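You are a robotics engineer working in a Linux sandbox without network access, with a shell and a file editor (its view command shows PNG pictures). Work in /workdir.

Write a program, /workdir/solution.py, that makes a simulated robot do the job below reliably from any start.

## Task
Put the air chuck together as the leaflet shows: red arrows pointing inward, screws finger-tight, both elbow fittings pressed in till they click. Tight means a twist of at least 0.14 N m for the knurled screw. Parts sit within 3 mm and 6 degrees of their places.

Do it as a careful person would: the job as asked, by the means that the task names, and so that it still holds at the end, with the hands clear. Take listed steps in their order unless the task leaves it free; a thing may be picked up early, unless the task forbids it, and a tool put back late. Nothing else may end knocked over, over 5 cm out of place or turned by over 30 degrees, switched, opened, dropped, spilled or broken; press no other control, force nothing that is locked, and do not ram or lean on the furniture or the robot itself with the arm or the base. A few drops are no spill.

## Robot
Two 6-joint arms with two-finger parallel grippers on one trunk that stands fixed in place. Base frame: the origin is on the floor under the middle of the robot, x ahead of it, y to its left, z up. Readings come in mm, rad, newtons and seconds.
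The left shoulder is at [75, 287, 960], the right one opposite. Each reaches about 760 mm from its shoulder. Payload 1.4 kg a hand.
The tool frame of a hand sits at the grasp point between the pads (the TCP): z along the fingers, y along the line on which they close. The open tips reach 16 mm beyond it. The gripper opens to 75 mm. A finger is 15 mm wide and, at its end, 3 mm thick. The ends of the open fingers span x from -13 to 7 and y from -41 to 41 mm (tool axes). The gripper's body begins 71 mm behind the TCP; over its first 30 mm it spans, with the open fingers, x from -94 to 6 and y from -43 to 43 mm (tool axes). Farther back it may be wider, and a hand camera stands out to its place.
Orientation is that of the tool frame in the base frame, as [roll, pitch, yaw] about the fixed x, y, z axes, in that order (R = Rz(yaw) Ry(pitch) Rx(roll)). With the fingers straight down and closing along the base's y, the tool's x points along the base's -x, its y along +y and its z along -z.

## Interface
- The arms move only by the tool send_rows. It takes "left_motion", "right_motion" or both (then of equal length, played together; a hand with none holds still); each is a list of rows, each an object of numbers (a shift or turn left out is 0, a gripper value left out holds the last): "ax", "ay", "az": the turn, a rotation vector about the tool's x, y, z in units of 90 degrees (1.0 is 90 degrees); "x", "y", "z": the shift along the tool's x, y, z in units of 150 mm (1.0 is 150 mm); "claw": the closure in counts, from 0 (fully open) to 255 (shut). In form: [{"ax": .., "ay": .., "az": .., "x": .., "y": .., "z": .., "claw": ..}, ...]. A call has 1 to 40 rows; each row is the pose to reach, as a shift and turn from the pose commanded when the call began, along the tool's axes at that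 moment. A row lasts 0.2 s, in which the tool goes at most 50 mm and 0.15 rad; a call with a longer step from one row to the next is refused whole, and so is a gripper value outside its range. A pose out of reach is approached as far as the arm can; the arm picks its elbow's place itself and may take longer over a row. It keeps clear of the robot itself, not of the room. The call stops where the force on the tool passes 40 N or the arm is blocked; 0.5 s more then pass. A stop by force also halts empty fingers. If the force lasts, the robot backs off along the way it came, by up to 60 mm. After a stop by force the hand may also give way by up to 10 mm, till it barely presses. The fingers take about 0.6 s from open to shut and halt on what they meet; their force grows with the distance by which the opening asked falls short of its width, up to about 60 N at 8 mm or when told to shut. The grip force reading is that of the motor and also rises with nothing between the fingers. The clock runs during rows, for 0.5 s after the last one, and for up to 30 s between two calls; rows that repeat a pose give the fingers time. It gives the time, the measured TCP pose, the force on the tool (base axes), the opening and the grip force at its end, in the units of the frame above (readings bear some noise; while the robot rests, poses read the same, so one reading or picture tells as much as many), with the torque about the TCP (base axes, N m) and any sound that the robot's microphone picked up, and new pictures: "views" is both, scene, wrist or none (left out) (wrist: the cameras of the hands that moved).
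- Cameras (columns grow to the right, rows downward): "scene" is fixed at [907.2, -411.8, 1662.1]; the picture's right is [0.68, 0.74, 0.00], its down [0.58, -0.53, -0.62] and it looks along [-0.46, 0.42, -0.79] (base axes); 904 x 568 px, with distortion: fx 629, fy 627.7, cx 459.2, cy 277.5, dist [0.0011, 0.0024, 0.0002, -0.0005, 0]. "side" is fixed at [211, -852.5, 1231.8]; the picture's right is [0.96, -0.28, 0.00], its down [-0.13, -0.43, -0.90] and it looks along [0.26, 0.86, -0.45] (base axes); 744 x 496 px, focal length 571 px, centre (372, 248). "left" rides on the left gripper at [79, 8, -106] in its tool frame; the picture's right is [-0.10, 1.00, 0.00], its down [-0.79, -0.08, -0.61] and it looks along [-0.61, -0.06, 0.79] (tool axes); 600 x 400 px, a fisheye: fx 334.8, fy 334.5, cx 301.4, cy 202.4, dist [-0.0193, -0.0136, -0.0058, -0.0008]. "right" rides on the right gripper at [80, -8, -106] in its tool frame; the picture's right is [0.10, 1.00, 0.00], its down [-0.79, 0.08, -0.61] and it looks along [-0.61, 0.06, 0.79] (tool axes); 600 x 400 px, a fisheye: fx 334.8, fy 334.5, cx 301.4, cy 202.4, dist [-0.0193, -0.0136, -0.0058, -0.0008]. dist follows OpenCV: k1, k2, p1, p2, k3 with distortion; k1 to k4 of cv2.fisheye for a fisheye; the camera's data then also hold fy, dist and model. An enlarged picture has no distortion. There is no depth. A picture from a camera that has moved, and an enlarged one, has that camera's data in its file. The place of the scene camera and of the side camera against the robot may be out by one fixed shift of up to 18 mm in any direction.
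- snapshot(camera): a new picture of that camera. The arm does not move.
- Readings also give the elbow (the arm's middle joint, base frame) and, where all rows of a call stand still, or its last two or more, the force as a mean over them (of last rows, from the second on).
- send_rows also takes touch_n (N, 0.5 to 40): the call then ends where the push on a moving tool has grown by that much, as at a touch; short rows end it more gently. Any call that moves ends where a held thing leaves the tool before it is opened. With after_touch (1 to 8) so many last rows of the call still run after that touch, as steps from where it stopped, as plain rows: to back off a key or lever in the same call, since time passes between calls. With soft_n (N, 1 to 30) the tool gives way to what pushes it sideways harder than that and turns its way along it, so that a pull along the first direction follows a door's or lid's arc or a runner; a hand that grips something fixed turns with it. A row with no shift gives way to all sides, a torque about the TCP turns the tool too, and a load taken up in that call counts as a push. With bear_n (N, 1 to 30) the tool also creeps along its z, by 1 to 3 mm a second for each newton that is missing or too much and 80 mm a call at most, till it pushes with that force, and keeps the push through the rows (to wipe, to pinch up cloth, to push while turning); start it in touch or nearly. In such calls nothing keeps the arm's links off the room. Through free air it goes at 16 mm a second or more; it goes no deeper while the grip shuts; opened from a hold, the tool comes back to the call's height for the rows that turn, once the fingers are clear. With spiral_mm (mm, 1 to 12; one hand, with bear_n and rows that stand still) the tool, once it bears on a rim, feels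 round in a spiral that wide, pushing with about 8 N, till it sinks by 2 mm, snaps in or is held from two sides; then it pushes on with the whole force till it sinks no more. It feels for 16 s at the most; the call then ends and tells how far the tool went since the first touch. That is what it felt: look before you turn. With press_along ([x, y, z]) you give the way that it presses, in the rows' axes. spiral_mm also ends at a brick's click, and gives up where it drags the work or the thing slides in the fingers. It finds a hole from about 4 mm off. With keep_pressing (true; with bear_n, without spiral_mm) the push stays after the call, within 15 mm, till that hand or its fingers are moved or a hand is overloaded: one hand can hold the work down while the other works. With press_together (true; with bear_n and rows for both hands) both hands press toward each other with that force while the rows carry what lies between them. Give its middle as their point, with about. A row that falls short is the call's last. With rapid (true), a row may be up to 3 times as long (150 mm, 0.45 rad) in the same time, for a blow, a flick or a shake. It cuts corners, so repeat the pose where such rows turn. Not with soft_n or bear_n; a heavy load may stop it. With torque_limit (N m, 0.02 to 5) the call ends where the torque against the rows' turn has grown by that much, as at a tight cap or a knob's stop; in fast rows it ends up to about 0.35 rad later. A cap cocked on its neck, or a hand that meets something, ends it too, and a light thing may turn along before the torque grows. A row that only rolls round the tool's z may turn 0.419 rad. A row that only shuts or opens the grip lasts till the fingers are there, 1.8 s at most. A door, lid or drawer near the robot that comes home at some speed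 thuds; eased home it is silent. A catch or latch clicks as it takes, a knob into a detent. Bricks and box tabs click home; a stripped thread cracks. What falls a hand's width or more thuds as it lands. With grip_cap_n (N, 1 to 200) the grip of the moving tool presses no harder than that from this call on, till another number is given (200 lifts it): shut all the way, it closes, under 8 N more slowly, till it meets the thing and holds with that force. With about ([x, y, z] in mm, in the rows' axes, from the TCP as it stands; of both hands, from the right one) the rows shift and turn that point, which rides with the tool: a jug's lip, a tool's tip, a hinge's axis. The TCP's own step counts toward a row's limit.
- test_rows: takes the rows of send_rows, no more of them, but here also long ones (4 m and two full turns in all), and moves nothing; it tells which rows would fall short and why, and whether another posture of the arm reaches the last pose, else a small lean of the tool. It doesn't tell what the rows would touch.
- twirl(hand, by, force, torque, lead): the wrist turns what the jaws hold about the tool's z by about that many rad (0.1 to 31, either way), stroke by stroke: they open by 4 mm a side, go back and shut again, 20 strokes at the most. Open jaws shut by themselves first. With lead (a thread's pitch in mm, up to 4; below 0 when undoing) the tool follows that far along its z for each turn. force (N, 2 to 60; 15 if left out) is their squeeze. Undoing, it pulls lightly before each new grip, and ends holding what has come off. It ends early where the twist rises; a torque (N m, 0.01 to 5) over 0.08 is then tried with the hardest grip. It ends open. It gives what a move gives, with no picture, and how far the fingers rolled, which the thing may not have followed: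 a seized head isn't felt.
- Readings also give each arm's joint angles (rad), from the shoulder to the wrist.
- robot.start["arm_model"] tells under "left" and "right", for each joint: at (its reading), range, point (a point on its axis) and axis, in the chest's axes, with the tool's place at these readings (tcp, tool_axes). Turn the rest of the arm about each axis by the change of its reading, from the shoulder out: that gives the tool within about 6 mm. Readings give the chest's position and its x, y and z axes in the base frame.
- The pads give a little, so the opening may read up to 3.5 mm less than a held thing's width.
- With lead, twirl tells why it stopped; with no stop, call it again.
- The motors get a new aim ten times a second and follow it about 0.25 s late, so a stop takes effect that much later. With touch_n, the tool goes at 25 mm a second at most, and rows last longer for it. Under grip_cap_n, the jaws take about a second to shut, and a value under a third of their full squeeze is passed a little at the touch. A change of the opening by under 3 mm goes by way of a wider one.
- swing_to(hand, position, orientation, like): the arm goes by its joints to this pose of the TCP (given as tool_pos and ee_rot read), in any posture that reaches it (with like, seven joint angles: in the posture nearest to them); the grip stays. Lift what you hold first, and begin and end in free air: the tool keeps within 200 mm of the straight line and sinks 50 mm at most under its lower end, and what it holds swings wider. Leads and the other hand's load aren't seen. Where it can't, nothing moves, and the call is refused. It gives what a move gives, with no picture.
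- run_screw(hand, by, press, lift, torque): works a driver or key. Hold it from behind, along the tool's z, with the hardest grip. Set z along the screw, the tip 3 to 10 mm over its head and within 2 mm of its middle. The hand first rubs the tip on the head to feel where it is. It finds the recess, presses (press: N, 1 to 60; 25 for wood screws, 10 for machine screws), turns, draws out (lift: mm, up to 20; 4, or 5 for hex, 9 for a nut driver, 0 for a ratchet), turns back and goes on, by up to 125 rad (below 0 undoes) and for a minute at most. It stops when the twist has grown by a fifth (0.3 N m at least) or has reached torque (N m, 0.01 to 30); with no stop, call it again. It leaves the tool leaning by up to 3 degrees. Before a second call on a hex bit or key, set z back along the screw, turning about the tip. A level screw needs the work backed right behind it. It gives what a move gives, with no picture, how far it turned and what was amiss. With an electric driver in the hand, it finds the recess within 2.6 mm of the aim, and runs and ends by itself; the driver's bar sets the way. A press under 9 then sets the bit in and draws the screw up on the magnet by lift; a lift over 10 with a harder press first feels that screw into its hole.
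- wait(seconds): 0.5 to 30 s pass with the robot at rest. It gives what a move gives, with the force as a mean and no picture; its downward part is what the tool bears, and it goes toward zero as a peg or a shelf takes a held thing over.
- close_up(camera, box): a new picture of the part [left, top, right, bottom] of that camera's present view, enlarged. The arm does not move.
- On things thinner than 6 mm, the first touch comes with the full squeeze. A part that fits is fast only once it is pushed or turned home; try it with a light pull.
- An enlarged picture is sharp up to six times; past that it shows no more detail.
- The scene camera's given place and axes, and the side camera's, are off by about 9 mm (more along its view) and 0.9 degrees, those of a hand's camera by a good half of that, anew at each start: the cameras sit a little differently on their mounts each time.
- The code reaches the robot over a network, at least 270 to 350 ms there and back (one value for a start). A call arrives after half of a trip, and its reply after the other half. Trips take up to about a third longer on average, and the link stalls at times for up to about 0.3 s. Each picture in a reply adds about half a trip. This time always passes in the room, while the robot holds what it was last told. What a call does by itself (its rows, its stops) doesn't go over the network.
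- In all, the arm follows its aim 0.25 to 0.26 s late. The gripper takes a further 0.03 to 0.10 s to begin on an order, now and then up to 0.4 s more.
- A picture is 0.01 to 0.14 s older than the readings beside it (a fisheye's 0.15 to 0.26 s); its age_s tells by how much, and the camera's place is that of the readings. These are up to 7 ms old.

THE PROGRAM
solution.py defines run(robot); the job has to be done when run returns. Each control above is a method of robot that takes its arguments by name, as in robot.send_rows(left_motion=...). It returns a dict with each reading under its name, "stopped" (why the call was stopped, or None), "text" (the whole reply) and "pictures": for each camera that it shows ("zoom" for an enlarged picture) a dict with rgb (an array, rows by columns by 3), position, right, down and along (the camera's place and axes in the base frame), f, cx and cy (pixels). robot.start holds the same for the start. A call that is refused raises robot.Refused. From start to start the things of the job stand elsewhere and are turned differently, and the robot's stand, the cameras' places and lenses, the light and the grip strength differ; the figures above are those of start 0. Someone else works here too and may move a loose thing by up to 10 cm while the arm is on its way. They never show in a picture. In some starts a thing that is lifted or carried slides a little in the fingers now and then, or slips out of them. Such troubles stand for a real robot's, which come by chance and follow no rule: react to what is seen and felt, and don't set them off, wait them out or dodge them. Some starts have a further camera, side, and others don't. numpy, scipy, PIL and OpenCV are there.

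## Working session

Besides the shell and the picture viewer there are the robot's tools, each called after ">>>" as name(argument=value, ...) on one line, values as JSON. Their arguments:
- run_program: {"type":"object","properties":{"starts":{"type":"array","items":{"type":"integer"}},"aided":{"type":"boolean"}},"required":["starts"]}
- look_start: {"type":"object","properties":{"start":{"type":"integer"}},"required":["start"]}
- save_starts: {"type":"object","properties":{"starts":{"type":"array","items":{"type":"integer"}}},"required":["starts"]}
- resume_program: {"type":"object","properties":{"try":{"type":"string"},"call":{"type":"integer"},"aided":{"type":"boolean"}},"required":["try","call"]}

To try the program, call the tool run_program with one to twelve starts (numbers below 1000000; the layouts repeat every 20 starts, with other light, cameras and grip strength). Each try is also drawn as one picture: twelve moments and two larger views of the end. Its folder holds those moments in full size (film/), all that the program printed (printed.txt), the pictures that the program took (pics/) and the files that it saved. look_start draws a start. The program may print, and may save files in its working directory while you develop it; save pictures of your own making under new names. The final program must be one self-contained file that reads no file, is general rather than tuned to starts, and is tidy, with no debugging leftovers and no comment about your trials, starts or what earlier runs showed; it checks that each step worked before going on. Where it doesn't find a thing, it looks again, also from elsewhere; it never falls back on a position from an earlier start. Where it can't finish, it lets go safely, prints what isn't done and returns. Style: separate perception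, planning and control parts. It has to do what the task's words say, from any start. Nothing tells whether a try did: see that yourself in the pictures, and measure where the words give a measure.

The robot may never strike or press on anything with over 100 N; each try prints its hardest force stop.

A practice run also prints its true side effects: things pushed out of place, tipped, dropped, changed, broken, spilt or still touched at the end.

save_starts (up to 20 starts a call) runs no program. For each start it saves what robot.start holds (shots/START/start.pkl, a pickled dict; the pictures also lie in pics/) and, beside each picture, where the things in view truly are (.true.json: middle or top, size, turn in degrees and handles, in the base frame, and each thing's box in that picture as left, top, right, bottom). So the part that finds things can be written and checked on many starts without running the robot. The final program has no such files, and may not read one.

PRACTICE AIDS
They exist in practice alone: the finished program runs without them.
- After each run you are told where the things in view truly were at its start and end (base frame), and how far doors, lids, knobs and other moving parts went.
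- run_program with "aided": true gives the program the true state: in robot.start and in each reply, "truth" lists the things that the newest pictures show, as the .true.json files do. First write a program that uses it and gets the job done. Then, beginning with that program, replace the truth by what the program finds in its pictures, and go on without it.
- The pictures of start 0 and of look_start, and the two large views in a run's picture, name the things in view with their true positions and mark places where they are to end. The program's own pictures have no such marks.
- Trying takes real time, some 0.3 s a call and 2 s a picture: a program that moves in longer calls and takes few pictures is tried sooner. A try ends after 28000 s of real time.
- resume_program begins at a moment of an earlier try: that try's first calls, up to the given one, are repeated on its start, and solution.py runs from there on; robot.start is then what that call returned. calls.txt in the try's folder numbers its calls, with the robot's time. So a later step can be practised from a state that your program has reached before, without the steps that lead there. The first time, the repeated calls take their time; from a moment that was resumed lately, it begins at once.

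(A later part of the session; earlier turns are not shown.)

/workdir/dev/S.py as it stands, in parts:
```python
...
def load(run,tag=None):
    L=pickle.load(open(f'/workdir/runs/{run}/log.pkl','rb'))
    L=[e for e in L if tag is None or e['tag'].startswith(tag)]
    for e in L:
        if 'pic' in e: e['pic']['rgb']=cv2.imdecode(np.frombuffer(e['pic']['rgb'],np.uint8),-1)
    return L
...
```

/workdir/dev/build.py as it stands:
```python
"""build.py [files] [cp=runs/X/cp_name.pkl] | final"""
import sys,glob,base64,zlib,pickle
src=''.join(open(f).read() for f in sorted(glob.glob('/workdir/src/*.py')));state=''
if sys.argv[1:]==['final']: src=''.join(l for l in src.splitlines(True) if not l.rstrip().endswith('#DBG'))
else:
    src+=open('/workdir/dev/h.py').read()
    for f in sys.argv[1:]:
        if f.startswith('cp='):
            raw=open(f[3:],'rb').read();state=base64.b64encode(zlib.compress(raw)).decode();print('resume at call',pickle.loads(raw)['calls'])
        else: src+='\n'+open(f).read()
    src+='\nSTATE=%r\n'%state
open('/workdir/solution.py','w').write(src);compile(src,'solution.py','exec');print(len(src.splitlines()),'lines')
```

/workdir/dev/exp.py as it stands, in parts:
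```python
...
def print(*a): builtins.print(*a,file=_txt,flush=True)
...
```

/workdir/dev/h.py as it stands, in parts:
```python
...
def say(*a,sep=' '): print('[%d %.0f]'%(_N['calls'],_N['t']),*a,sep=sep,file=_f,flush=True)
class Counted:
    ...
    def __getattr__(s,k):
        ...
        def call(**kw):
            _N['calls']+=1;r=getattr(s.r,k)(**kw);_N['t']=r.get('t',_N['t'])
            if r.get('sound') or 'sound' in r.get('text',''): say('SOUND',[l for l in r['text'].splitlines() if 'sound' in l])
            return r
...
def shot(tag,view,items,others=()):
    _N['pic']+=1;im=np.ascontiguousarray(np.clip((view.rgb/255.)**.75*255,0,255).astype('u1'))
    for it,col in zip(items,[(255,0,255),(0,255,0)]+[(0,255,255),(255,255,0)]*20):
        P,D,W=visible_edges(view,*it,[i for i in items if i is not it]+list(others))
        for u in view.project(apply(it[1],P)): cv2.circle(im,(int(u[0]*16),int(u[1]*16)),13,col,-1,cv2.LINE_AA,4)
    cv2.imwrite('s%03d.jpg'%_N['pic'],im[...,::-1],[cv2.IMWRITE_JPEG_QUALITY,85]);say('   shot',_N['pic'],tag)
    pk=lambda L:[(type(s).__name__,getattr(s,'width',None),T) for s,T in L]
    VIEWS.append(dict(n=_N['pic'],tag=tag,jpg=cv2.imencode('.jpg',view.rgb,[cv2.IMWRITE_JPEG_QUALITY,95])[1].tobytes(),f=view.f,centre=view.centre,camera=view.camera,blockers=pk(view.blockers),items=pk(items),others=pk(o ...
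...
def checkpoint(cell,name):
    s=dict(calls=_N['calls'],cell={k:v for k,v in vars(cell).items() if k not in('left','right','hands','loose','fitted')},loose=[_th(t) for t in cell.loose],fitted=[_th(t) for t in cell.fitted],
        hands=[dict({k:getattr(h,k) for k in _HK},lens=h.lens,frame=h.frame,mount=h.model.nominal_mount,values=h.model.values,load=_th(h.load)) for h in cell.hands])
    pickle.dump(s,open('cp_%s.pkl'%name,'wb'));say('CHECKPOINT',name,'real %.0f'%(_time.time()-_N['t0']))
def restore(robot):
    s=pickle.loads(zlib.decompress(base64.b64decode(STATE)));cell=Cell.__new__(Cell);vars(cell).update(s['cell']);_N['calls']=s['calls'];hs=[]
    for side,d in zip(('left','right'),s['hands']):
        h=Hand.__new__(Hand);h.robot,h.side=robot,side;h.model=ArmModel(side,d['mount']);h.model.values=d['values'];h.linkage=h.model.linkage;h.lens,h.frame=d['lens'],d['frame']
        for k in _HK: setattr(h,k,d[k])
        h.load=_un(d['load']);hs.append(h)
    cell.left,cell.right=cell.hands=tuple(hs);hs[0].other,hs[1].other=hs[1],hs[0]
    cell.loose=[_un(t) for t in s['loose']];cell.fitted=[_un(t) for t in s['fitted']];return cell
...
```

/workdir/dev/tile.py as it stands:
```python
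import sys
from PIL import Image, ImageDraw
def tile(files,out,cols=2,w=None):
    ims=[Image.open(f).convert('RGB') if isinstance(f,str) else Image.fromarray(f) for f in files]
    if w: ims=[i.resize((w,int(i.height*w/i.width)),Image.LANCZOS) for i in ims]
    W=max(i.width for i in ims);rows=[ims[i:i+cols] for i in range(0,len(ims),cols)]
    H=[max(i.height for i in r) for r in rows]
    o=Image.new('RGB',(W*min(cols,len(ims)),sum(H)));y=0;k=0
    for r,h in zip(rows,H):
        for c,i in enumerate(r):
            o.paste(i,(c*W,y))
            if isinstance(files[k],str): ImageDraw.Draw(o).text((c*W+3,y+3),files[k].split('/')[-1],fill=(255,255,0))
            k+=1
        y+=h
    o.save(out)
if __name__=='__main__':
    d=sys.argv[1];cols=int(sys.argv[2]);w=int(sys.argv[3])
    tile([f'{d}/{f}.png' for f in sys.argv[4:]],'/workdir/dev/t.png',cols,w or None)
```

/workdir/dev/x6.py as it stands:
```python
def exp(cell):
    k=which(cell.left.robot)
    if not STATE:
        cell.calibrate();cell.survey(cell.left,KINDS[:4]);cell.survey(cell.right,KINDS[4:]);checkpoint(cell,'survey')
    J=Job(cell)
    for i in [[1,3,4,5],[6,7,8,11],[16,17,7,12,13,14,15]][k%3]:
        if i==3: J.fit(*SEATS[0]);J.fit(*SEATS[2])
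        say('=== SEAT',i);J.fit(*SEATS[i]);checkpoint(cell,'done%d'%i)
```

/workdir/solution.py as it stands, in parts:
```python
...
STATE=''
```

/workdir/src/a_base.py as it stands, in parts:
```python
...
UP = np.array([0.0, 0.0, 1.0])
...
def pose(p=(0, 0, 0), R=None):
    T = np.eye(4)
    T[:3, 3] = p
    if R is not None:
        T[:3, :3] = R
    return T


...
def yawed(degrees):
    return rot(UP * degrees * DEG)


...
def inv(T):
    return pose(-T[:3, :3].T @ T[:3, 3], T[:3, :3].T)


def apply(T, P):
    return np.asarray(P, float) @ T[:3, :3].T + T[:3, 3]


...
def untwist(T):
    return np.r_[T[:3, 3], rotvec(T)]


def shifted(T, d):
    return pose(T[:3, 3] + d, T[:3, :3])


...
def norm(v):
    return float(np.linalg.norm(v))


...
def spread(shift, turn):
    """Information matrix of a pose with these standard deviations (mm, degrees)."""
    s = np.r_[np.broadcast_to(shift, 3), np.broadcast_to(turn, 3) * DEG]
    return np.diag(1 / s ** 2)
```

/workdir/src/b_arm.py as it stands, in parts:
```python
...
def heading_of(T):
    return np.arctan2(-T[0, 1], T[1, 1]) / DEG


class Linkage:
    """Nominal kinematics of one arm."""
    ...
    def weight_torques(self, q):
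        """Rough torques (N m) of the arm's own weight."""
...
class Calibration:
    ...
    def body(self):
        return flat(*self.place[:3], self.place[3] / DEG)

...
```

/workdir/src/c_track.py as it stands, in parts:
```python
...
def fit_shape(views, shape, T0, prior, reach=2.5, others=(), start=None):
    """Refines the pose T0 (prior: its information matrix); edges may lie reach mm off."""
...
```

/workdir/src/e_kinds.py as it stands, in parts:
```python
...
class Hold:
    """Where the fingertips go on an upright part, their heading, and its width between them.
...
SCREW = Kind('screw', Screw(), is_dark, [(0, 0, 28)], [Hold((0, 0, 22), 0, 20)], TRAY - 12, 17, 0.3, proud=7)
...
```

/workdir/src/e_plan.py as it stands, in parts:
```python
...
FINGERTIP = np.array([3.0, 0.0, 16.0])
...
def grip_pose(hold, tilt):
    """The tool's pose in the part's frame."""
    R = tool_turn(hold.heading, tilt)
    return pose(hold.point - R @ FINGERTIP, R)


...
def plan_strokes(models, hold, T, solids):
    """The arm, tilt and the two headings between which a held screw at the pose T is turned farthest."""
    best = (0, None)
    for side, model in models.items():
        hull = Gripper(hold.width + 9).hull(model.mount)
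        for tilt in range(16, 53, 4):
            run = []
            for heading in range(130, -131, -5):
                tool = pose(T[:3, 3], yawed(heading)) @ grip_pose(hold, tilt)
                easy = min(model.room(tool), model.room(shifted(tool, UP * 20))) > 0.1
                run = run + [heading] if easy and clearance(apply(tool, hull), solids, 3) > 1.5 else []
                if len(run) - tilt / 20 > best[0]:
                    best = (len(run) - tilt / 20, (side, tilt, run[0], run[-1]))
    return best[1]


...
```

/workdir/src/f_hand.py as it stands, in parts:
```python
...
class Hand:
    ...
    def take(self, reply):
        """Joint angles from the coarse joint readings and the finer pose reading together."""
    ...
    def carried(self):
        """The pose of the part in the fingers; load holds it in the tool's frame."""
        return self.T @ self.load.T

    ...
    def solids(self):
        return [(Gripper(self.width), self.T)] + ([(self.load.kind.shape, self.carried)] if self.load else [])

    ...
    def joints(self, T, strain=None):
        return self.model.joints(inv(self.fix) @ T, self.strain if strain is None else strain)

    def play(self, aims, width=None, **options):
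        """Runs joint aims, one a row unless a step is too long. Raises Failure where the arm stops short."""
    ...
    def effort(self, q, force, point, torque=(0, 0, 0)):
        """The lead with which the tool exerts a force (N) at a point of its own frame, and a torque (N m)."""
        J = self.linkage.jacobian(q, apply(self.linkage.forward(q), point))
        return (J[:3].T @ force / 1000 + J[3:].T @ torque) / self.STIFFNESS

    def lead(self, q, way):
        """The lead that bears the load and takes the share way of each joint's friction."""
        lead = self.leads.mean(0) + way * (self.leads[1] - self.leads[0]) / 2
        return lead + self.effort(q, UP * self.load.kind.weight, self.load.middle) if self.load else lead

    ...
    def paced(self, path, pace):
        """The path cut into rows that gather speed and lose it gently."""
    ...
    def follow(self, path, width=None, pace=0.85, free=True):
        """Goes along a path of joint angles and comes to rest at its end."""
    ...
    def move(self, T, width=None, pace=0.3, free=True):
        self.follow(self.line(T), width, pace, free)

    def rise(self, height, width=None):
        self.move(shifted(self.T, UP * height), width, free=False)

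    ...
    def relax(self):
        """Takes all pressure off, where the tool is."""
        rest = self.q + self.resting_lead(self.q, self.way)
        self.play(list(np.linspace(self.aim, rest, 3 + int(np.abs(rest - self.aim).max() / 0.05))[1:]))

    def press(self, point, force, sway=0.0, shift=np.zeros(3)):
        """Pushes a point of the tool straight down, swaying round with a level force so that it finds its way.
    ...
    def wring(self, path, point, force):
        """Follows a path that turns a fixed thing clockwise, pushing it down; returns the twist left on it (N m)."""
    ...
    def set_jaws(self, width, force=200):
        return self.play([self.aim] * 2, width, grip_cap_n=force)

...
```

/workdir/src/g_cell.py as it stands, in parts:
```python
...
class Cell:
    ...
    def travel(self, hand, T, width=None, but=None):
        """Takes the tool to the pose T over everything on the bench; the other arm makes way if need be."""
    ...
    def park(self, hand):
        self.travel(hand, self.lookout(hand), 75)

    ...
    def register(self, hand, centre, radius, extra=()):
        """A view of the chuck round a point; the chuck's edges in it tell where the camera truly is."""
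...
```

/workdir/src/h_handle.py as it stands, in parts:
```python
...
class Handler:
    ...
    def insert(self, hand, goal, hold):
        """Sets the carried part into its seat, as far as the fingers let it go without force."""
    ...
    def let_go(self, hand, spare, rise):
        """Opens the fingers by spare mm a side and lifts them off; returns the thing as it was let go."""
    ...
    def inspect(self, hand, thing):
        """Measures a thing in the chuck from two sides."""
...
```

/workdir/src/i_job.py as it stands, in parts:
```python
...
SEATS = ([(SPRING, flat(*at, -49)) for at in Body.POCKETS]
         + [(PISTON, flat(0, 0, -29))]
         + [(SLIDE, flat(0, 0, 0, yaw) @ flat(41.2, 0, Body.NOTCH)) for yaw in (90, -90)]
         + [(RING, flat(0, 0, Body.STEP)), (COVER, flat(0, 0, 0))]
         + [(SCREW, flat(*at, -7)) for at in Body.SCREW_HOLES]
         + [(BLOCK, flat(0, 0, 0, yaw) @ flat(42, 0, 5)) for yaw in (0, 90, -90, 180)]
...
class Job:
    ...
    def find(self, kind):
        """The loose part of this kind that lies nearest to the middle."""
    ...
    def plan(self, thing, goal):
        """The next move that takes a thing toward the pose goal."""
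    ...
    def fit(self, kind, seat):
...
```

```bash
cd /workdir
python - <<'E'
import re
s=open('dev/build.py').read()
s=s.replace("state=''","state={}").replace("state=base64.b64encode(zlib.compress(raw)).decode();print('resume at call',","state[f[3:]]=base64.b64encode(zlib.compress(raw)).decode();print(f,'resume at call',")
open('dev/build.py','w').write(s)
s=open('dev/h.py').read()
s=s.replace("s=pickle.loads(zlib.decompress(base64.b64decode(STATE)));cell","global CPNAME\n    L={k:pickle.loads(zlib.decompress(base64.b64decode(v))) for k,v in STATE.items()}\n    CPNAME=min(L,key=lambda k:sum(norm(d['q']-np.delete(robot.start[side+'_joint angles'],2)) for side,d in zip(('left','right'),L[k]['hands'])))\n    s=L[CPNAME];cell")
s=s.replace("""if r.get('sound') or 'sound' in r.get('text',''): say('SOUND',[l for l in r['text'].splitlines() if 'sound' in l])""",
"""odd=[l for l in r.get('text','').splitlines() if not l.startswith(('t:','left_','right_','chest ','left joints','right joints'))]
            if odd and k!='close_up': say('TEXT',odd,[q for q in r if not q.startswith(('left','right','chest')) and q not in('t','text','pictures','stopped')],r.get('stopped'))""")
open('dev/h.py','w').write(s)
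E
cat > dev/x7.py <<'E'
def exp(cell):
    J=Job(cell);H=J.handler
    if 'start2' in CPNAME:
        kind,seat=SEATS[16];goal=cell.body@seat
        thing=J.find(kind);move=J.plan(thing,goal);hand=cell.hand(move.grip.side);H.take(thing,move);H.insert(hand,move.end.T,move.grip.hold);checkpoint(cell,'entered')
        for force in (6,9,12,16,22,30):
            r=hand.press(hand.load.T[:3,3],force)
            say(' click?',force,apply(inv(cell.body),hand.carried[:3,3]),r[hand.side+'_force'],hand.width)
            v=cell.register(hand.other,apply(goal,(0,0,10)),50,[(kind.shape,goal)])
            f=max((fit_shape(v,kind.shape,shifted(goal,UP*z),spread([.3,.3,3],3),2.5,cell.solids()+hand.solids[:1]) for z in (0,2.5,5)),key=lambda f:f.share);say('  elbow at',f.share,untwist(inv(goal)@f.T)*[1,1,1,57,57,57]);shot('elbow',v,[(kind.shape,f.T),v.chuck])
            hand.relax();say('  relaxed',apply(inv(cell.body),hand.carried[:3,3]))
        t=H.let_go(hand,5,35);t.T=goal;H.inspect(hand,t)
    elif 'done11' in CPNAME:
        T=cell.fitted.pop().T;hold=Hold((0,0,24.5),0,20)
        side,tilt,first,last=plan_strokes(cell.models,hold,T,cell.solids())
        hand,grip=cell.hand(side),grip_pose(hold,tilt)
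        tools=[pose(T[:3,3],yawed(heading))@grip for heading in np.arange(first,last-1,-5)]
        cell.park(hand.other);cell.travel(hand,shifted(tools[0],UP*22),29);hand.move(tools[0],pace=.2)
        for stroke in range(12):
            path=[hand.joints(tool) for tool in tools]
            hand.set_jaws(0,30);w0=hand.width
            for part in (path[:len(path)//2],path[len(path)//2:]): hand.wring(part,FINGERTIP,2.5)
            say(' stroke',stroke,'width',w0,hand.width,'off',untwist(inv(tools[-1])@hand.T)*[1,1,1,57,57,57])
            hand.relax();hand.set_jaws(29)
            v=cell.register(hand,apply(T,(0,0,15)),50,[(SCREW.shape,T)]);f=max((fit_shape(v,SCREW.shape,shifted(T,UP*z),spread([.3,.3,3],1),2.5,cell.solids()) for z in (0,3,6)),key=lambda f:f.share);say('  screw at',f.share,apply(inv(T),f.T[:3,3]));shot('screw',v,[(SCREW.shape,f.T),v.chuck]);hand.fix=np.eye(4)
            hand.follow(path[::-1],pace=.85)
        hand.rise(30)
    else:
        for i in (12,13,14,15):
            say('=== SEAT',i);J.fit(*SEATS[i]);checkpoint(cell,'done%d'%i)
E
python dev/build.py dev/x7.py cp=runs/015_start2/cp_survey.pkl cp=runs/015_start4/cp_done11.pkl cp=runs/015_start4/cp_done8.pkl
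```

```text
cp=runs/015_start2/cp_survey.pkl resume at call 40
cp=runs/015_start4/cp_done11.pkl resume at call 184
cp=runs/015_start4/cp_done8.pkl resume at call 146
2109 lines
```

>>> resume_program(try="015_start2", call=40)

```text
start 2: the program ran to its end; ended at 210 s after 40 calls; force stops 0; side effects: chuck elbow is still touched; picture: runs/016_start2/film.png
truly, at the start (base frame, mm): green spring middle [413.0, 449.0, 768.0], turned -86.0 degrees; green spring middle [416.0, 394.0, 768.0], turned -86.0 degrees; green spring middle [420.0, 339.0, 768.0], turned -86.0 degrees; bronze piston middle [640.0, 416.0, 748.0], turned -84.0 degrees; wedge slide middle [448.0, 281.0, 764.0], turned 8.0 degrees; wedge slide middle [451.0, 229.0, 764.0], turned 0.0 degrees; red seal ring middle [624.0, 209.0, 757.0], turned -103.0 degrees; chuck cover middle [633.0, -264.0, 759.0], turned -79.0 degrees; locating block middle [424.0, -179.0, 769.0], turned -6.0 degrees; locating block middle [416.0, -222.0, 769.0], turned -12.0 degrees; locating block middle [409.0, -265.0, 769.0], turned -6.0 degrees; locating block middle [402.0, -309.0, 770.0], turned -12.0 degrees; knurled screw middle [476.0, -203.0, 761.0], turned -99.0 degrees; knurled screw middle [465.0, -272.0, 761.0], turned -99.0 degrees; knurled screw middle [453.0, -341.0, 761.0], turned -99.0 degrees; knurled screw middle [442.0, -410.0, 761.0], turned -99.0 degrees
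truly, at the end (base frame, mm): green spring middle [413.0, 449.0, 768.0], turned -86.0 degrees; green spring middle [416.0, 394.0, 768.0], turned -86.0 degrees; green spring middle [420.0, 339.0, 768.0], turned -86.0 degrees; bronze piston middle [640.0, 416.0, 748.0], turned -84.0 degrees; wedge slide middle [448.0, 281.0, 764.0], turned 8.0 degrees; wedge slide middle [451.0, 229.0, 764.0], turned 0.0 degrees; red seal ring middle [624.0, 209.0, 757.0], turned -103.0 degrees; chuck cover middle [633.0, -264.0, 759.0], turned -79.0 degrees; locating block middle [424.0, -178.0, 769.0], turned -7.0 degrees; locating block middle [416.0, -221.0, 769.0], turned -13.0 degrees; locating block middle [409.0, -265.0, 769.0], turned -7.0 degrees; locating block middle [402.0, -308.0, 769.0], turned -13.0 degrees; knurled screw middle [476.0, -202.0, 761.0], turned -100.0 degrees; knurled screw middle [465.0, -271.0, 761.0], turned -100.0 degrees; knurled screw middle [453.0, -340.0, 761.0], turned -100.0 degrees; knurled screw middle [441.0, -409.0, 761.0], turned -100.0 degrees
<run_path>.Failure: the right arm stopped short
```

>>> resume_program(try="015_start4", call=184)

```text
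start 4: the program ran to its end; ended at 793 s after 69 calls; force stops 0; side effects: chuck screw is still touched; picture: runs/017_start4/film.png
truly, at the start (base frame, mm): green spring middle [421.0, 395.0, 768.0], turned -97.0 degrees; green spring middle [414.0, 340.0, 768.0], turned -97.0 degrees; green spring middle [407.0, 285.0, 768.0], turned -97.0 degrees; bronze piston middle [613.0, 404.0, 748.0], turned -81.0 degrees; wedge slide middle [424.0, 223.0, 764.0], turned -3.0 degrees; wedge slide middle [417.0, 171.0, 764.0], turned -11.0 degrees; red seal ring middle [612.0, 224.0, 757.0], turned -97.0 degrees; chuck cover middle [615.0, -223.0, 759.0], turned -84.0 degrees; locating block middle [429.0, -195.0, 769.0], turned 3.0 degrees; locating block middle [429.0, -239.0, 769.0], turned -3.0 degrees; locating block middle [429.0, -283.0, 769.0], turned 3.0 degrees; locating block middle [429.0, -327.0, 770.0], turned -3.0 degrees; knurled screw middle [485.0, -210.0, 761.0], turned -90.0 degrees; knurled screw middle [485.0, -280.0, 761.0], turned -90.0 degrees; knurled screw middle [485.0, -350.0, 761.0], turned -90.0 degrees; knurled screw middle [485.0, -420.0, 761.0], turned -90.0 degrees
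truly, at the end (base frame, mm): green spring middle [421.0, 395.0, 768.0], turned -97.0 degrees; green spring middle [414.0, 340.0, 768.0], turned -97.0 degrees; green spring middle [407.0, 285.0, 768.0], turned -97.0 degrees; bronze piston middle [613.0, 404.0, 748.0], turned -81.0 degrees; wedge slide middle [424.0, 223.0, 764.0], turned -3.0 degrees; wedge slide middle [417.0, 171.0, 764.0], turned -11.0 degrees; red seal ring middle [565.0, 0.0, 799.0], turned -127.0 degrees; chuck cover middle [565.0, 0.0, 807.0], turned -90.0 degrees; locating block middle [429.0, -195.0, 769.0], turned 3.0 degrees; locating block middle [429.0, -239.0, 769.0], turned -3.0 degrees; locating block middle [429.0, -283.0, 769.0], turned 3.0 degrees; locating block middle [429.0, -327.0, 770.0], turned -3.0 degrees; knurled screw middle [607.0, 42.0, 815.0], turned 80.0 degrees; knurled screw middle [523.0, -43.0, 810.0], turned -103.0 degrees; knurled screw middle [485.0, -350.0, 761.0], turned -90.0 degrees; knurled screw middle [485.0, -420.0, 761.0], turned -90.0 degrees
<run_path>.Failure: the right arm stopped short
```

>>> resume_program(try="015_start4", call=146)

```text
start 4: the program ran to its end; ended at 694 s after 103 calls; force stops 0; side effects: none; picture: runs/018_start4/film.png
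truly, at the start (base frame, mm): green spring middle [421.0, 395.0, 768.0], turned -97.0 degrees; green spring middle [414.0, 340.0, 768.0], turned -97.0 degrees; green spring middle [407.0, 285.0, 768.0], turned -97.0 degrees; bronze piston middle [613.0, 404.0, 748.0], turned -81.0 degrees; wedge slide middle [424.0, 223.0, 764.0], turned -3.0 degrees; wedge slide middle [417.0, 171.0, 764.0], turned -11.0 degrees; red seal ring middle [612.0, 224.0, 757.0], turned -97.0 degrees; chuck cover middle [615.0, -223.0, 759.0], turned -84.0 degrees; locating block middle [429.0, -195.0, 769.0], turned 3.0 degrees; locating block middle [429.0, -239.0, 769.0], turned -3.0 degrees; locating block middle [429.0, -283.0, 769.0], turned 3.0 degrees; locating block middle [429.0, -327.0, 770.0], turned -3.0 degrees; knurled screw middle [485.0, -210.0, 761.0], turned -90.0 degrees; knurled screw middle [485.0, -280.0, 761.0], turned -90.0 degrees; knurled screw middle [485.0, -350.0, 761.0], turned -90.0 degrees; knurled screw middle [485.0, -420.0, 761.0], turned -90.0 degrees
truly, at the end (base frame, mm): green spring middle [421.0, 395.0, 768.0], turned -97.0 degrees; green spring middle [414.0, 340.0, 768.0], turned -97.0 degrees; green spring middle [407.0, 285.0, 768.0], turned -97.0 degrees; bronze piston middle [613.0, 404.0, 748.0], turned -81.0 degrees; wedge slide middle [424.0, 223.0, 764.0], turned -3.0 degrees; wedge slide middle [417.0, 171.0, 764.0], turned -11.0 degrees; red seal ring middle [565.0, 0.0, 799.0], turned -127.0 degrees; chuck cover middle [565.0, 0.0, 807.0], turned -90.0 degrees; locating block middle [607.0, 0.0, 818.0], turned 0.0 degrees; locating block middle [565.0, 42.0, 818.0], turned -90.0 degrees; locating block middle [565.0, -42.0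, 818.0], turned 90.0 degrees; locating block middle [523.0, 0.0, 818.0], turned 0.0 degrees; knurled screw middle [607.0, 42.0, 815.0], turned 80.0 degrees; knurled screw middle [485.0, -280.0, 761.0], turned -90.0 degrees; knurled screw middle [485.0, -350.0, 761.0], turned -90.0 degrees; knurled screw middle [485.0, -420.0, 761.0], turned -90.0 degrees
```

```bash
cd /workdir; W=420 dev/L 016_start2 "CHECKPOINT entered" "register|^left|^right|^chest" | head -40; echo -----; W=420 dev/L 017_start4 "wring" "register|^left|^right|^chest" | head -70
```

```text
64 CHECKPOINT entered real 208
65 click? 6 [-107.17 24.22 -26.31] [-1.2, -0.5, 7.1] 12.2
66 elbow at 0.4881414242804086 [-0.27 0.01 6.81 -0.7 -4.68 3.83]
67 relaxed [-106.67 25.34 -24.56]
68 click? 9 [-107.32 23.9 -27.7 ] [1.8, 1.0, 9.7] 12.2
69 elbow at 0.515956118318723 [-0.13 -0. 5.43 -0.18 -2.69 1.42]
70 relaxed [-105.99 24.6 -25.16]
71 TEXT ['heard: snap'] ['heard'] None
71 click? 12 [-108.75 24.92 -33.02] [1.2, 0.0, 12.1] 12.2
72 elbow at 0.5664491598258591 [-0.26 0.04 1.89 -0.55 -2.74 -0.18]
73 relaxed [-106.73 25.02 -30.13]
74 click? 16 [-108.56 24.34 -34.38] [1.9, 2.4, 17.9] 12.2
75 elbow at 0.5977966451460996 [-0.23 0.03 2. -0.81 -2.83 -0.36]
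76 relaxed [-106.61 25.16 -30.47]
77 click? 22 [-111.94 23.5 -37.06] [0.5, 0.1, 22.3] 12.2
78 elbow at 0.7080541127443838 [-0.12 -0.01 7.06 0.17 -2.4 0.38]
79 relaxed [-106.65 24.59 -30.64]
80 TEXT ['stops so far: 1', 'stopped in row 14 (right hand): the arm was blocked; the commanded pose is now the measured one'] ['stops so far', 'stopped in row 14 (right hand)'] stopped in row 14 (right hand): the arm was blocked; the commanded pose is now the measured one
80 STOP t: 209.9
80 Traceback (most recent call last):
-----
189 wring [0.03, 0.06, 0.1] [4.3, 2.1, -0.2] err [1.12 10.87 -7.43 9.35 -7.28 -4.02]
190 wring [0.17, -0.08, 0.08] [-6.1, -6.8, -0.7] err [1.23 9. -8.99 1.07 -8.55 -5.03]
190 stroke 0 width 18.8 18.8 off [1.6 0.84 1.23 -0.04 0.58 -0.2 ]
193 screw at 0.8878423021270611 [-0.08 0.06 4.74]
196 wring [0.03, 0.0, 0.13] [4.3, 1.3, 1.1] err [2.13 7.06 -14.45 17.41 -7.11 -3.56]
197 wring [0.1, -0.01, 0.07] [-6.4, -6.3, 1.2] err [3.08 0.9 -4.63 2.15 -3.55 -1.72]
197 stroke 1 width 19.0 18.8 off [0.09 0.37 -0.72 -0.08 0.19 -0.09]
200 screw at 0.8275078230986462 [0.25 0.15 4.04]
203 wring [-0.02, 0.04, 0.1] [3.7, 0.9, 3.6] err [2.34 -2.24 -14.47 24.65 -5.26 0.27]
204 wring [0.1, -0.04, 0.02] [-5.2, -6.5, 2.7] err [2.88 6.58 -31.75 22.2 -5.01 -4.03]
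204 stroke 2 width 18.6 18.6 off [-2.33 1.16 -4.14 -0.17 0.28 -0.15]
207 screw at 0.8801320234140394 [0.11 0.11 3.38]
210 wring [-0.04, -0.05, 0.12] [3.8, 1.8, 1.8] err [0.58 4.47 -11.02 21.74 -9.35 -5.93]
211 wring [0.11, -0.07, 0.03] [-5.3, -4.6, 2.6] err [3.16 3.33 -9.05 3.84 -7.03 -2.06]
211 stroke 3 width 18.6 18.6 off [1.36 1.26 -1.69 -0.25 0.44 -0.13]
214 screw at 0.8659910751316229 [-0.01 0.15 2.84]
217 wring [0.08, -0.11, 0.09] [3.8, 1.4, -0.1] err [1.46 11.72 -11.15 7.57 -11.56 -8.84]
218 wring [-0.09, 0.0, 0.05] [-4.9, -5.8, 2.1] err [-0.03 -2.59 10.12 -10.9 -7.13 -5.03]
218 stroke 4 width 18.6 18.5 off [-0.11 -0.07 1.98 -0.04 0.42 0. ]
221 screw at 0.8552348048053942 [0.06 0.17 2.17]
224 wring [-0.01, 0.05, 0.09] [4.8, 1.7, 2.0] err [0.2 -4.18 -1.66 10.02 -11.93 -5.89]
225 wring [-0.03, 0.13, 0.08] [-4.5, -5.5, 2.4] err [3.57 -20.83 30.03 -24.5 -5. -16.27]
225 stroke 5 width 18.8 18.8 off [0. 0.42 -2.57 -0.72 0.24 -0.58]
228 screw at 0.897642992795304 [-0.03 0.13 1.48]
231 wring [0.02, 0.07, 0.07] [4.6, 2.9, -0.5] err [3.27 10.3 0.1 -4.52 -5.28 -6.91]
232 wring [0.16, -0.1, 0.09] [-10.7, -10.3, 0.6] err [2.07 -0.23 12.78 -13.67 -5.4 -1.84]
232 stroke 6 width 18.5 18.9 off [1.69 -0.04 2.93 -0. 0.3 -0.01]
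235 screw at 0.9376051600794191 [-0.04 0.14 0.85]
238 wring [0.01, 0.02, 0.12] [2.1, 0.0, 4.2] err [1.56 -4.24 -7.51 23.37 -6.63 2.95]
239 wring [0.03, 0.05, 0.05] [1.4, 1.3, 4.0] err [5.73 -6.98 -1.18 0.52 -1.35 -6.77]
239 stroke 7 width 18.8 18.8 off [-0.12 1.39 -4.86 -0.58 0.04 -0.38]
242 screw at 0.8759482204982708 [0.22 0.08 0.11]
245 wring [-0.02, 0.02, 0.22] [3.1, 0.3, 0.6] err [1. 5.2 -5.54 10.41 -14.02 -22.88]
246 wring [0.08, 0.03, 0.0] [-7.1, -4.5, 2.6] err [8.56 -8.53 15.49 -8.22 -17.36 -2.01]
246 stroke 8 width 18.6 18.5 off [6.81 0.23 -3.84 -0.43 1.12 -0.53]
249 screw at 0.9096423877737604 [0.2 0.07 -0.11]
252 wring [0.04, 0.08, 0.15] [2.6, 0.3, 2.1] err [3.09 -3.99 -1.78 15.21 -7.4 -15.91]
253 TEXT ['stopped in row 21 (right hand): the held thing left the tool; the commanded pose is now the measured one'] ['stopped in row 21 (right hand)'] stopped in row 21 (right hand): the held thing left the tool; the commanded pose is now the measured one
253 STOP t: 792.7
253 Traceback (most recent call last):
```

```bash
cd /workdir; dev/L 018_start4 "SEAT 12" "register|trim|look|grasp" | head -90
```

```text
146 === SEAT 12
146 PLAN block right True tilt 40 hd 3 -0 [0. 0. 11.] 12 spare 5.5 4.0
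152 gripped 10.7
157 measure share 0.83 138 change [0.29 0.14 -0.13 -0.04 -0.47 0.3 ]
158 approach off [0.86 0.8 ] turn [0.06 -0.02 -0.07] height 5.9
160 measure share 0.83 136 change [-0.09 0.16 0.02 0.15 0.35 0.45]
164 landed [0.2 0.88 2.42] [-0.55 0.08 0.2 ]
165 swayed [-0.05 -0.49 -5.34] [-0.61 0.27 0.08]
166 bedded [-0.42 1. -0.39] [-0.76 0.29 0.12]
172 inspect share 0.80 193 [0.25 -0.19 0.17 -1.72 -0.35 -0.06]
172 CHECKPOINT done12 real 551
172 === SEAT 13
172 PLAN block right True tilt 40 hd 85 -0 [0. 0. 11.] 24 spare 5.5 4.0
178 gripped 22.8
184 measure share 0.86 104 change [-0.18 1.86 -0.28 1.95 0.14 0.23]
185 approach off [-0.6 0.28] turn [0.15 -0.2 0.12] height 3.8
187 measure share 0.76 104 change [-0.05 0.09 0.04 1.04 -0.31 -0.32]
192 landed [1.06 -1.25 1.2 ] [0.52 -0.86 -0.57]
193 swayed [-1.45 0.31 -3.05] [0.49 -0.93 -0.65]
194 bedded [-0.58 0.2 0.56] [0.49 -1.03 -0.54]
200 inspect share 0.87 173 [-0.06 0.47 0.11 1.53 -0.5 -0.29]
200 CHECKPOINT done13 real 663
200 === SEAT 14
200 PLAN block right True tilt 28 hd -87 -0 [0. 0. 11.] 24 spare 5.5 4.7
206 gripped 23.2
211 measure share 0.85 128 change [0.22 -0.32 0.7 0.86 -0.79 -0.45]
212 approach off [0.43 -0.19] turn [0.17 -0.1 0.09] height 3.7
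214 measure share 0.88 130 change [0.13 0.09 -0.16 -0.6 0.06 -0.22]
216 landed [0.54 0.72 -1.89] [-0.66 -0.68 -0.54]
217 swayed [-0.85 -0.21 -4.79] [-0.63 -0.64 -0.64]
218 bedded [-1.28 0.22 0.01] [-0.48 -0.59 -0.59]
224 inspect share 0.88 167 [0.1 0.38 -0.14 -0.44 -0.46 -0.38]
224 CHECKPOINT done14 real 750
224 === SEAT 15
224 PLAN block right True tilt 24 hd -3 -0 [0. 0. 11.] 12 spare 5.5 5.0
230 gripped 11.2
236 measure share 0.88 144 change [0.13 0.03 0.14 -0.21 -0.5 0.03]
237 approach off [0.74 -1.11] turn [0.01 -0.2 -0.11] height 4.3
239 measure share 0.91 143 change [-0.11 -0.04 -0.01 -0.09 0.02 0.26]
241 landed [0.31 -0.33 0.83] [-0.52 0.38 0.18]
242 swayed [0.25 -0.07 -4.4 ] [-0.63 0.46 0.04]
243 bedded [0.05 0.01 0.01] [-0.59 0.39 0.07]
249 inspect share 0.90 206 [0.49 -0.57 -0.04 -1.74 -0.95 0. ]
249 CHECKPOINT done15 real 867
```

```bash
cd /workdir
python - <<'E'
import json
d=json.load(open('/workdir/shots/0/pics/000_scene.true.json')) if __import__('os').path.exists('/workdir/shots/0/pics/000_scene.true.json') else None
print(str(d)[:600])
E
cat > dev/x7.py <<'E'
def truth(hand,T):
    r=hand.robot.snapshot(camera=hand.side)
    L=[t for t in (r.get('truth') or []) if 'screw' in str(t)]
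    L=[t for t in L if norm(np.array(t['middle'][:2])-T[:2,3])<15]
    return [(t['middle'],t.get('turn')) for t in L] if L else str(r.get('truth'))[:300]
def exp(cell):
    J=Job(cell);H=J.handler
    T=cell.fitted.pop().T;hold=Hold((0,0,23),0,20)
    side,tilt,first,last=plan_strokes(cell.models,hold,T,cell.solids())
    hand,grip=cell.hand(side),grip_pose(hold,tilt)
    tool=lambda heading: pose(T[:3,3],yawed(heading))@grip
    tools=[tool(h) for h in np.arange(first,last-1,-5)]
    cell.park(hand.other);cell.travel(hand,shifted(tools[0],UP*22),29);hand.move(tools[0],pace=.2)
    def wring(path,pace,**o):
        last,aims=hand.q,[]
        for q in hand.paced([hand.q,*path],pace):
            hand.way=np.clip(hand.way+(q-last)/.001,-1,1);aims.append(q+hand.lead(q,hand.way)+hand.effort(q,-UP*1.5,FINGERTIP));last=q
        return hand.play(aims+[aims[-1]],**o)
    def where(): return 'hd %.1f'%heading_of(hand.T),apply(hand.T,FINGERTIP)-apply(T,hold.point)
    for stroke in range(11):
        path=[hand.joints(t) for t in tools]
        hand.set_jaws(0);stop=False
        try: r=wring(path,.7,torque_limit=.2);say(' stroke',stroke,hand.width,r[side+'_torque'],*where())
        except Failure: stop=True;say(' stopped',*where())
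        hand.relax();hand.set_jaws(29)
        if stop or stroke>5: say('truth',truth(hand,T))
        if stop and stroke>5: break
        hand.follow([hand.joints(tool(h)) for h in np.linspace(heading_of(hand.T),first,20)],pace=.85)
    for rep in range(2):
        hand.follow([hand.joints(tool(h)) for h in np.linspace(heading_of(hand.T),40,20)],pace=.5)
        hand.set_jaws(0);h0=heading_of(hand.T)
        for a in range(2,21 if rep==0 else 45,2 if rep==0 else 4):
            r=wring([hand.joints(tool(h0-a))],.3);say(' step',a,hand.width,r[side+'_torque'],r[side+'_force'],*where())
        hand.relax();hand.set_jaws(29);say('truth',truth(hand,T))
    hand.rise(30)
E
python dev/build.py dev/x7.py cp=runs/015_start4/cp_done11.pkl
```

```text
{'time_s': 0.0, 'things': [{'name': 'green spring', 'centre': [411.0, 381.0, 768.0], 'size': [16.0, 16.0, 20.0], 'yaw': -90.0, 'tilt': 0, 'foot_top_z': [758.0, 778.0], 'box': [585, 179, 594, 191]}, {'name': 'green spring', 'centre': [411.0, 326.0, 768.0], 'size': [16.0, 16.0, 20.0], 'yaw': -90.0, 'tilt': 0, 'foot_top_z': [758.0, 778.0], 'box': [567, 193, 576, 205]}, {'name': 'green spring', 'centre': [412.0, 271.0, 768.0], 'size': [16.0, 16.0, 20.0], 'yaw': -90.0, 'tilt': 0, 'foot_top_z': [758.0, 778.0], 'box': [548, 206, 557, 219]}, {'name': 'bronze piston', 'centre': [619.0, 408.0, 748.0], '
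cp=runs/015_start4/cp_done11.pkl resume at call 184
2114 lines
```

>>> resume_program(try="015_start4", call=184, aided=true)

```text
start 4: the program ran to its end; ended at 624 s after 18 calls; force stops 0; side effects: chuck cover is still touched; picture: runs/019_start4/film.png
truly, at the start (base frame, mm): green spring middle [421.0, 395.0, 768.0], turned -97.0 degrees; green spring middle [414.0, 340.0, 768.0], turned -97.0 degrees; green spring middle [407.0, 285.0, 768.0], turned -97.0 degrees; bronze piston middle [613.0, 404.0, 748.0], turned -81.0 degrees; wedge slide middle [424.0, 223.0, 764.0], turned -3.0 degrees; wedge slide middle [417.0, 171.0, 764.0], turned -11.0 degrees; red seal ring middle [612.0, 224.0, 757.0], turned -97.0 degrees; chuck cover middle [615.0, -223.0, 759.0], turned -84.0 degrees; locating block middle [429.0, -195.0, 769.0], turned 3.0 degrees; locating block middle [429.0, -239.0, 769.0], turned -3.0 degrees; locating block middle [429.0, -283.0, 769.0], turned 3.0 degrees; locating block middle [429.0, -327.0, 770.0], turned -3.0 degrees; knurled screw middle [485.0, -210.0, 761.0], turned -90.0 degrees; knurled screw middle [485.0, -280.0, 761.0], turned -90.0 degrees; knurled screw middle [485.0, -350.0, 761.0], turned -90.0 degrees; knurled screw middle [485.0, -420.0, 761.0], turned -90.0 degrees
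truly, at the end (base frame, mm): green spring middle [421.0, 395.0, 768.0], turned -97.0 degrees; green spring middle [414.0, 340.0, 768.0], turned -97.0 degrees; green spring middle [407.0, 285.0, 768.0], turned -97.0 degrees; bronze piston middle [613.0, 404.0, 748.0], turned -81.0 degrees; wedge slide middle [424.0, 223.0, 764.0], turned -3.0 degrees; wedge slide middle [417.0, 171.0, 764.0], turned -11.0 degrees; red seal ring middle [565.0, 0.0, 799.0], turned -127.0 degrees; chuck cover middle [565.0, 0.0, 807.0], turned -90.0 degrees; locating block middle [429.0, -195.0, 769.0], turned 3.0 degrees; locating block middle [429.0, -239.0, 769.0], turned -3.0 degrees; locating block middle [429.0, -283.0, 769.0], turned 3.0 degrees; locating block middle [429.0, -327.0, 770.0], turned -3.0 degrees; knurled screw middle [607.0, 42.0, 815.0], turned 80.0 degrees; knurled screw middle [523.0, -43.0, 814.0], turned 78.0 degrees; knurled screw middle [485.0, -350.0, 761.0], turned -90.0 degrees; knurled screw middle [485.0, -420.0, 761.0], turned -90.0 degrees
KeyError: 'middle'
```

```bash
cd /workdir; W=330 dev/L 019_start4 "stro" "register|^left|^right|^chest" | head -70
```

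```text
189 stroke 0 18.7 [0.11, -0.1, 0.07] hd -49.8 [-0.1 2.31 1.63]
194 stroke 1 18.0 [-0.11, 0.29, 0.05] hd -49.3 [0.82 1.1 5.33]
199 TEXT ['stopped in row 21 (right hand): the torque grew by the amount asked; the commanded pose is now the measured one'] ['stopped in row 21 (right hand)', 'truth'] stopped in row 21 (right hand): the torque grew by the amount asked; the commanded pose is now the measured one
199 STOP t: 620.6
199 stopped hd 15.6 [1.48 0.96 -4.04]
202 TEXT ['taken'] ['taken', 'truth'] None
202 Traceback (most recent call last):
KeyError: 'middle'
```

```bash
cd /workdir; cat > dev/fr.py <<'E'
from S import *
import glob
np.set_printoptions(precision=1,suppress=True,linewidth=200)
D=[]
for f in sorted(glob.glob('/workdir/runs/01[5-9]*/trace.pkl')):
    for e in pickle.load(open(f,'rb')):
        e['f']=f.split('/')[-2];e['tau']=Linkage(e['side']).weight_torques(e['q']);D.append(e)
print(len(D))
for j in range(6):
    for side in('left','right'):
        E=[e for e in D if e['side']==side and e['free'] and abs(e['run'][j])>.015]
        y=np.array([e['aim'][j]-e['q'][j]-e['lead'][j] for e in E])*1e3;s=np.array([np.sign(e['run'][j]) for e in E]);t=np.array([e['tau'][j] for e in E]);err=np.array([e['q'][j]-e['target'][j] for e in E])*1e3
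        A=np.c_[np.ones(len(E)),t,s,s*abs(t)];c=np.linalg.lstsq(A+1e-9,y,rcond=1e-6)[0]
        print('j%d'%(j+1),side,len(E),'tau %.1f..%.1f'%(t.min(),t.max()),'coef',c,'res %.1f'%(y-A@c).std(),'now %.1f'%np.sqrt((err**2).mean()))
for j in (1,2,3):
  print('j',j+1)
  for run in sorted({e['f'][4:] for e in D}):
    for side in('left','right'):
        E=[e for e in D if e['side']==side and e['free'] and abs(e['run'][j])>.015 and e['f'][4:]==run]
        if len(E)<14: continue
        y=np.array([e['aim'][j]-e['q'][j]-e['lead'][j] for e in E])*1e3;s=np.array([np.sign(e['run'][j]) for e in E]);t=np.array([e['tau'][j] for e in E])
        A=np.c_[np.ones(len(E)),t,s,s*abs(t)];c=np.linalg.lstsq(A,y,rcond=1e-6)[0]
        print('  ',run,side,len(E),c,'res %.1f'%(y-A@c).std())
E
cd dev; python fr.py
```

```text
322
j1 left 81 tau 0.0..0.0 coef [0.5 0.  5.  0. ] res 2.3 now 2.5
j1 right 89 tau 0.0..0.0 coef [-0.2 -0.   4.9 -0. ] res 1.6 now 1.6
j2 left 103 tau 5.1..13.8 coef [-1.   0.2 12.1  0.2] res 5.6 now 6.8
j2 right 124 tau 5.2..13.6 coef [ 0.3 -0.2  9.1  0.7] res 3.7 now 4.6
j3 left 102 tau 3.6..6.1 coef [-12.8   1.6  37.   -5.6] res 7.9 now 9.1
j3 right 126 tau 3.8..6.2 coef [-21.6   3.8  31.3  -4.7] res 6.6 now 7.2
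j4 left 103 tau -0.1..1.0 coef [ 0.1  2.6  9.2 -0.1] res 5.8 now 6.7
j4 right 125 tau -0.1..1.1 coef [ 0.7 -3.8  9.  -2.8] res 7.1 now 7.1
j5 left 66 tau -0.3..0.3 coef [-0.6 13.8  8.5 34.1] res 7.0 now 7.6
j5 right 84 tau -0.3..0.4 coef [ 0.5 -3.7  9.6 -2.5] res 2.6 now 3.2
j6 left 86 tau -0.0..0.0 coef [-1.4 -0.   9.  -0. ] res 10.4 now 10.8
j6 right 92 tau -0.0..0.0 coef [-0.5 -0.   8.5 -0. ] res 2.8 now 3.0
j 2
   start2 right 15 [-1.9 -0.   8.7  0.7] res 3.3
   start3 left 47 [-5.5  0.7 10.2  0.2] res 5.0
   start3 right 30 [ 1.  -0.2 10.7  0.4] res 2.9
   start4 left 27 [ 3.5 -0.2 16.4 -0.2] res 4.1
   start4 right 57 [ 1.5 -0.4 10.1  0.6] res 4.2
j 3
   start2 right 18 [-1.3  0.7  9.2 -0.6] res 5.2
   start3 left 40 [-15.5   2.   40.4  -6.2] res 8.5
   start3 right 22 [ 27.6  -5.  -21.6   5. ] res 7.0
   start4 left 30 [13.3 -2.6  0.4  0.7] res 8.0
   start4 right 60 [-46.4   8.3  56.4  -9.5] res 7.0
j 4
   start1 left 14 [-0.6  3.   3.2  5.8] res 6.6
   start2 right 18 [ -3.7  -0.9  17.9 -14.6] res 10.4
   start3 left 46 [ 1.2 -1.4 11.4 -5. ] res 5.5
   start3 right 27 [-1.9  4.3  5.8  4.5] res 4.6
   start4 left 26 [1.6 1.7 8.6 1.2] res 3.6
   start4 right 59 [ 3.3 -7.8  6.3 -1.5] res 6.3
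```

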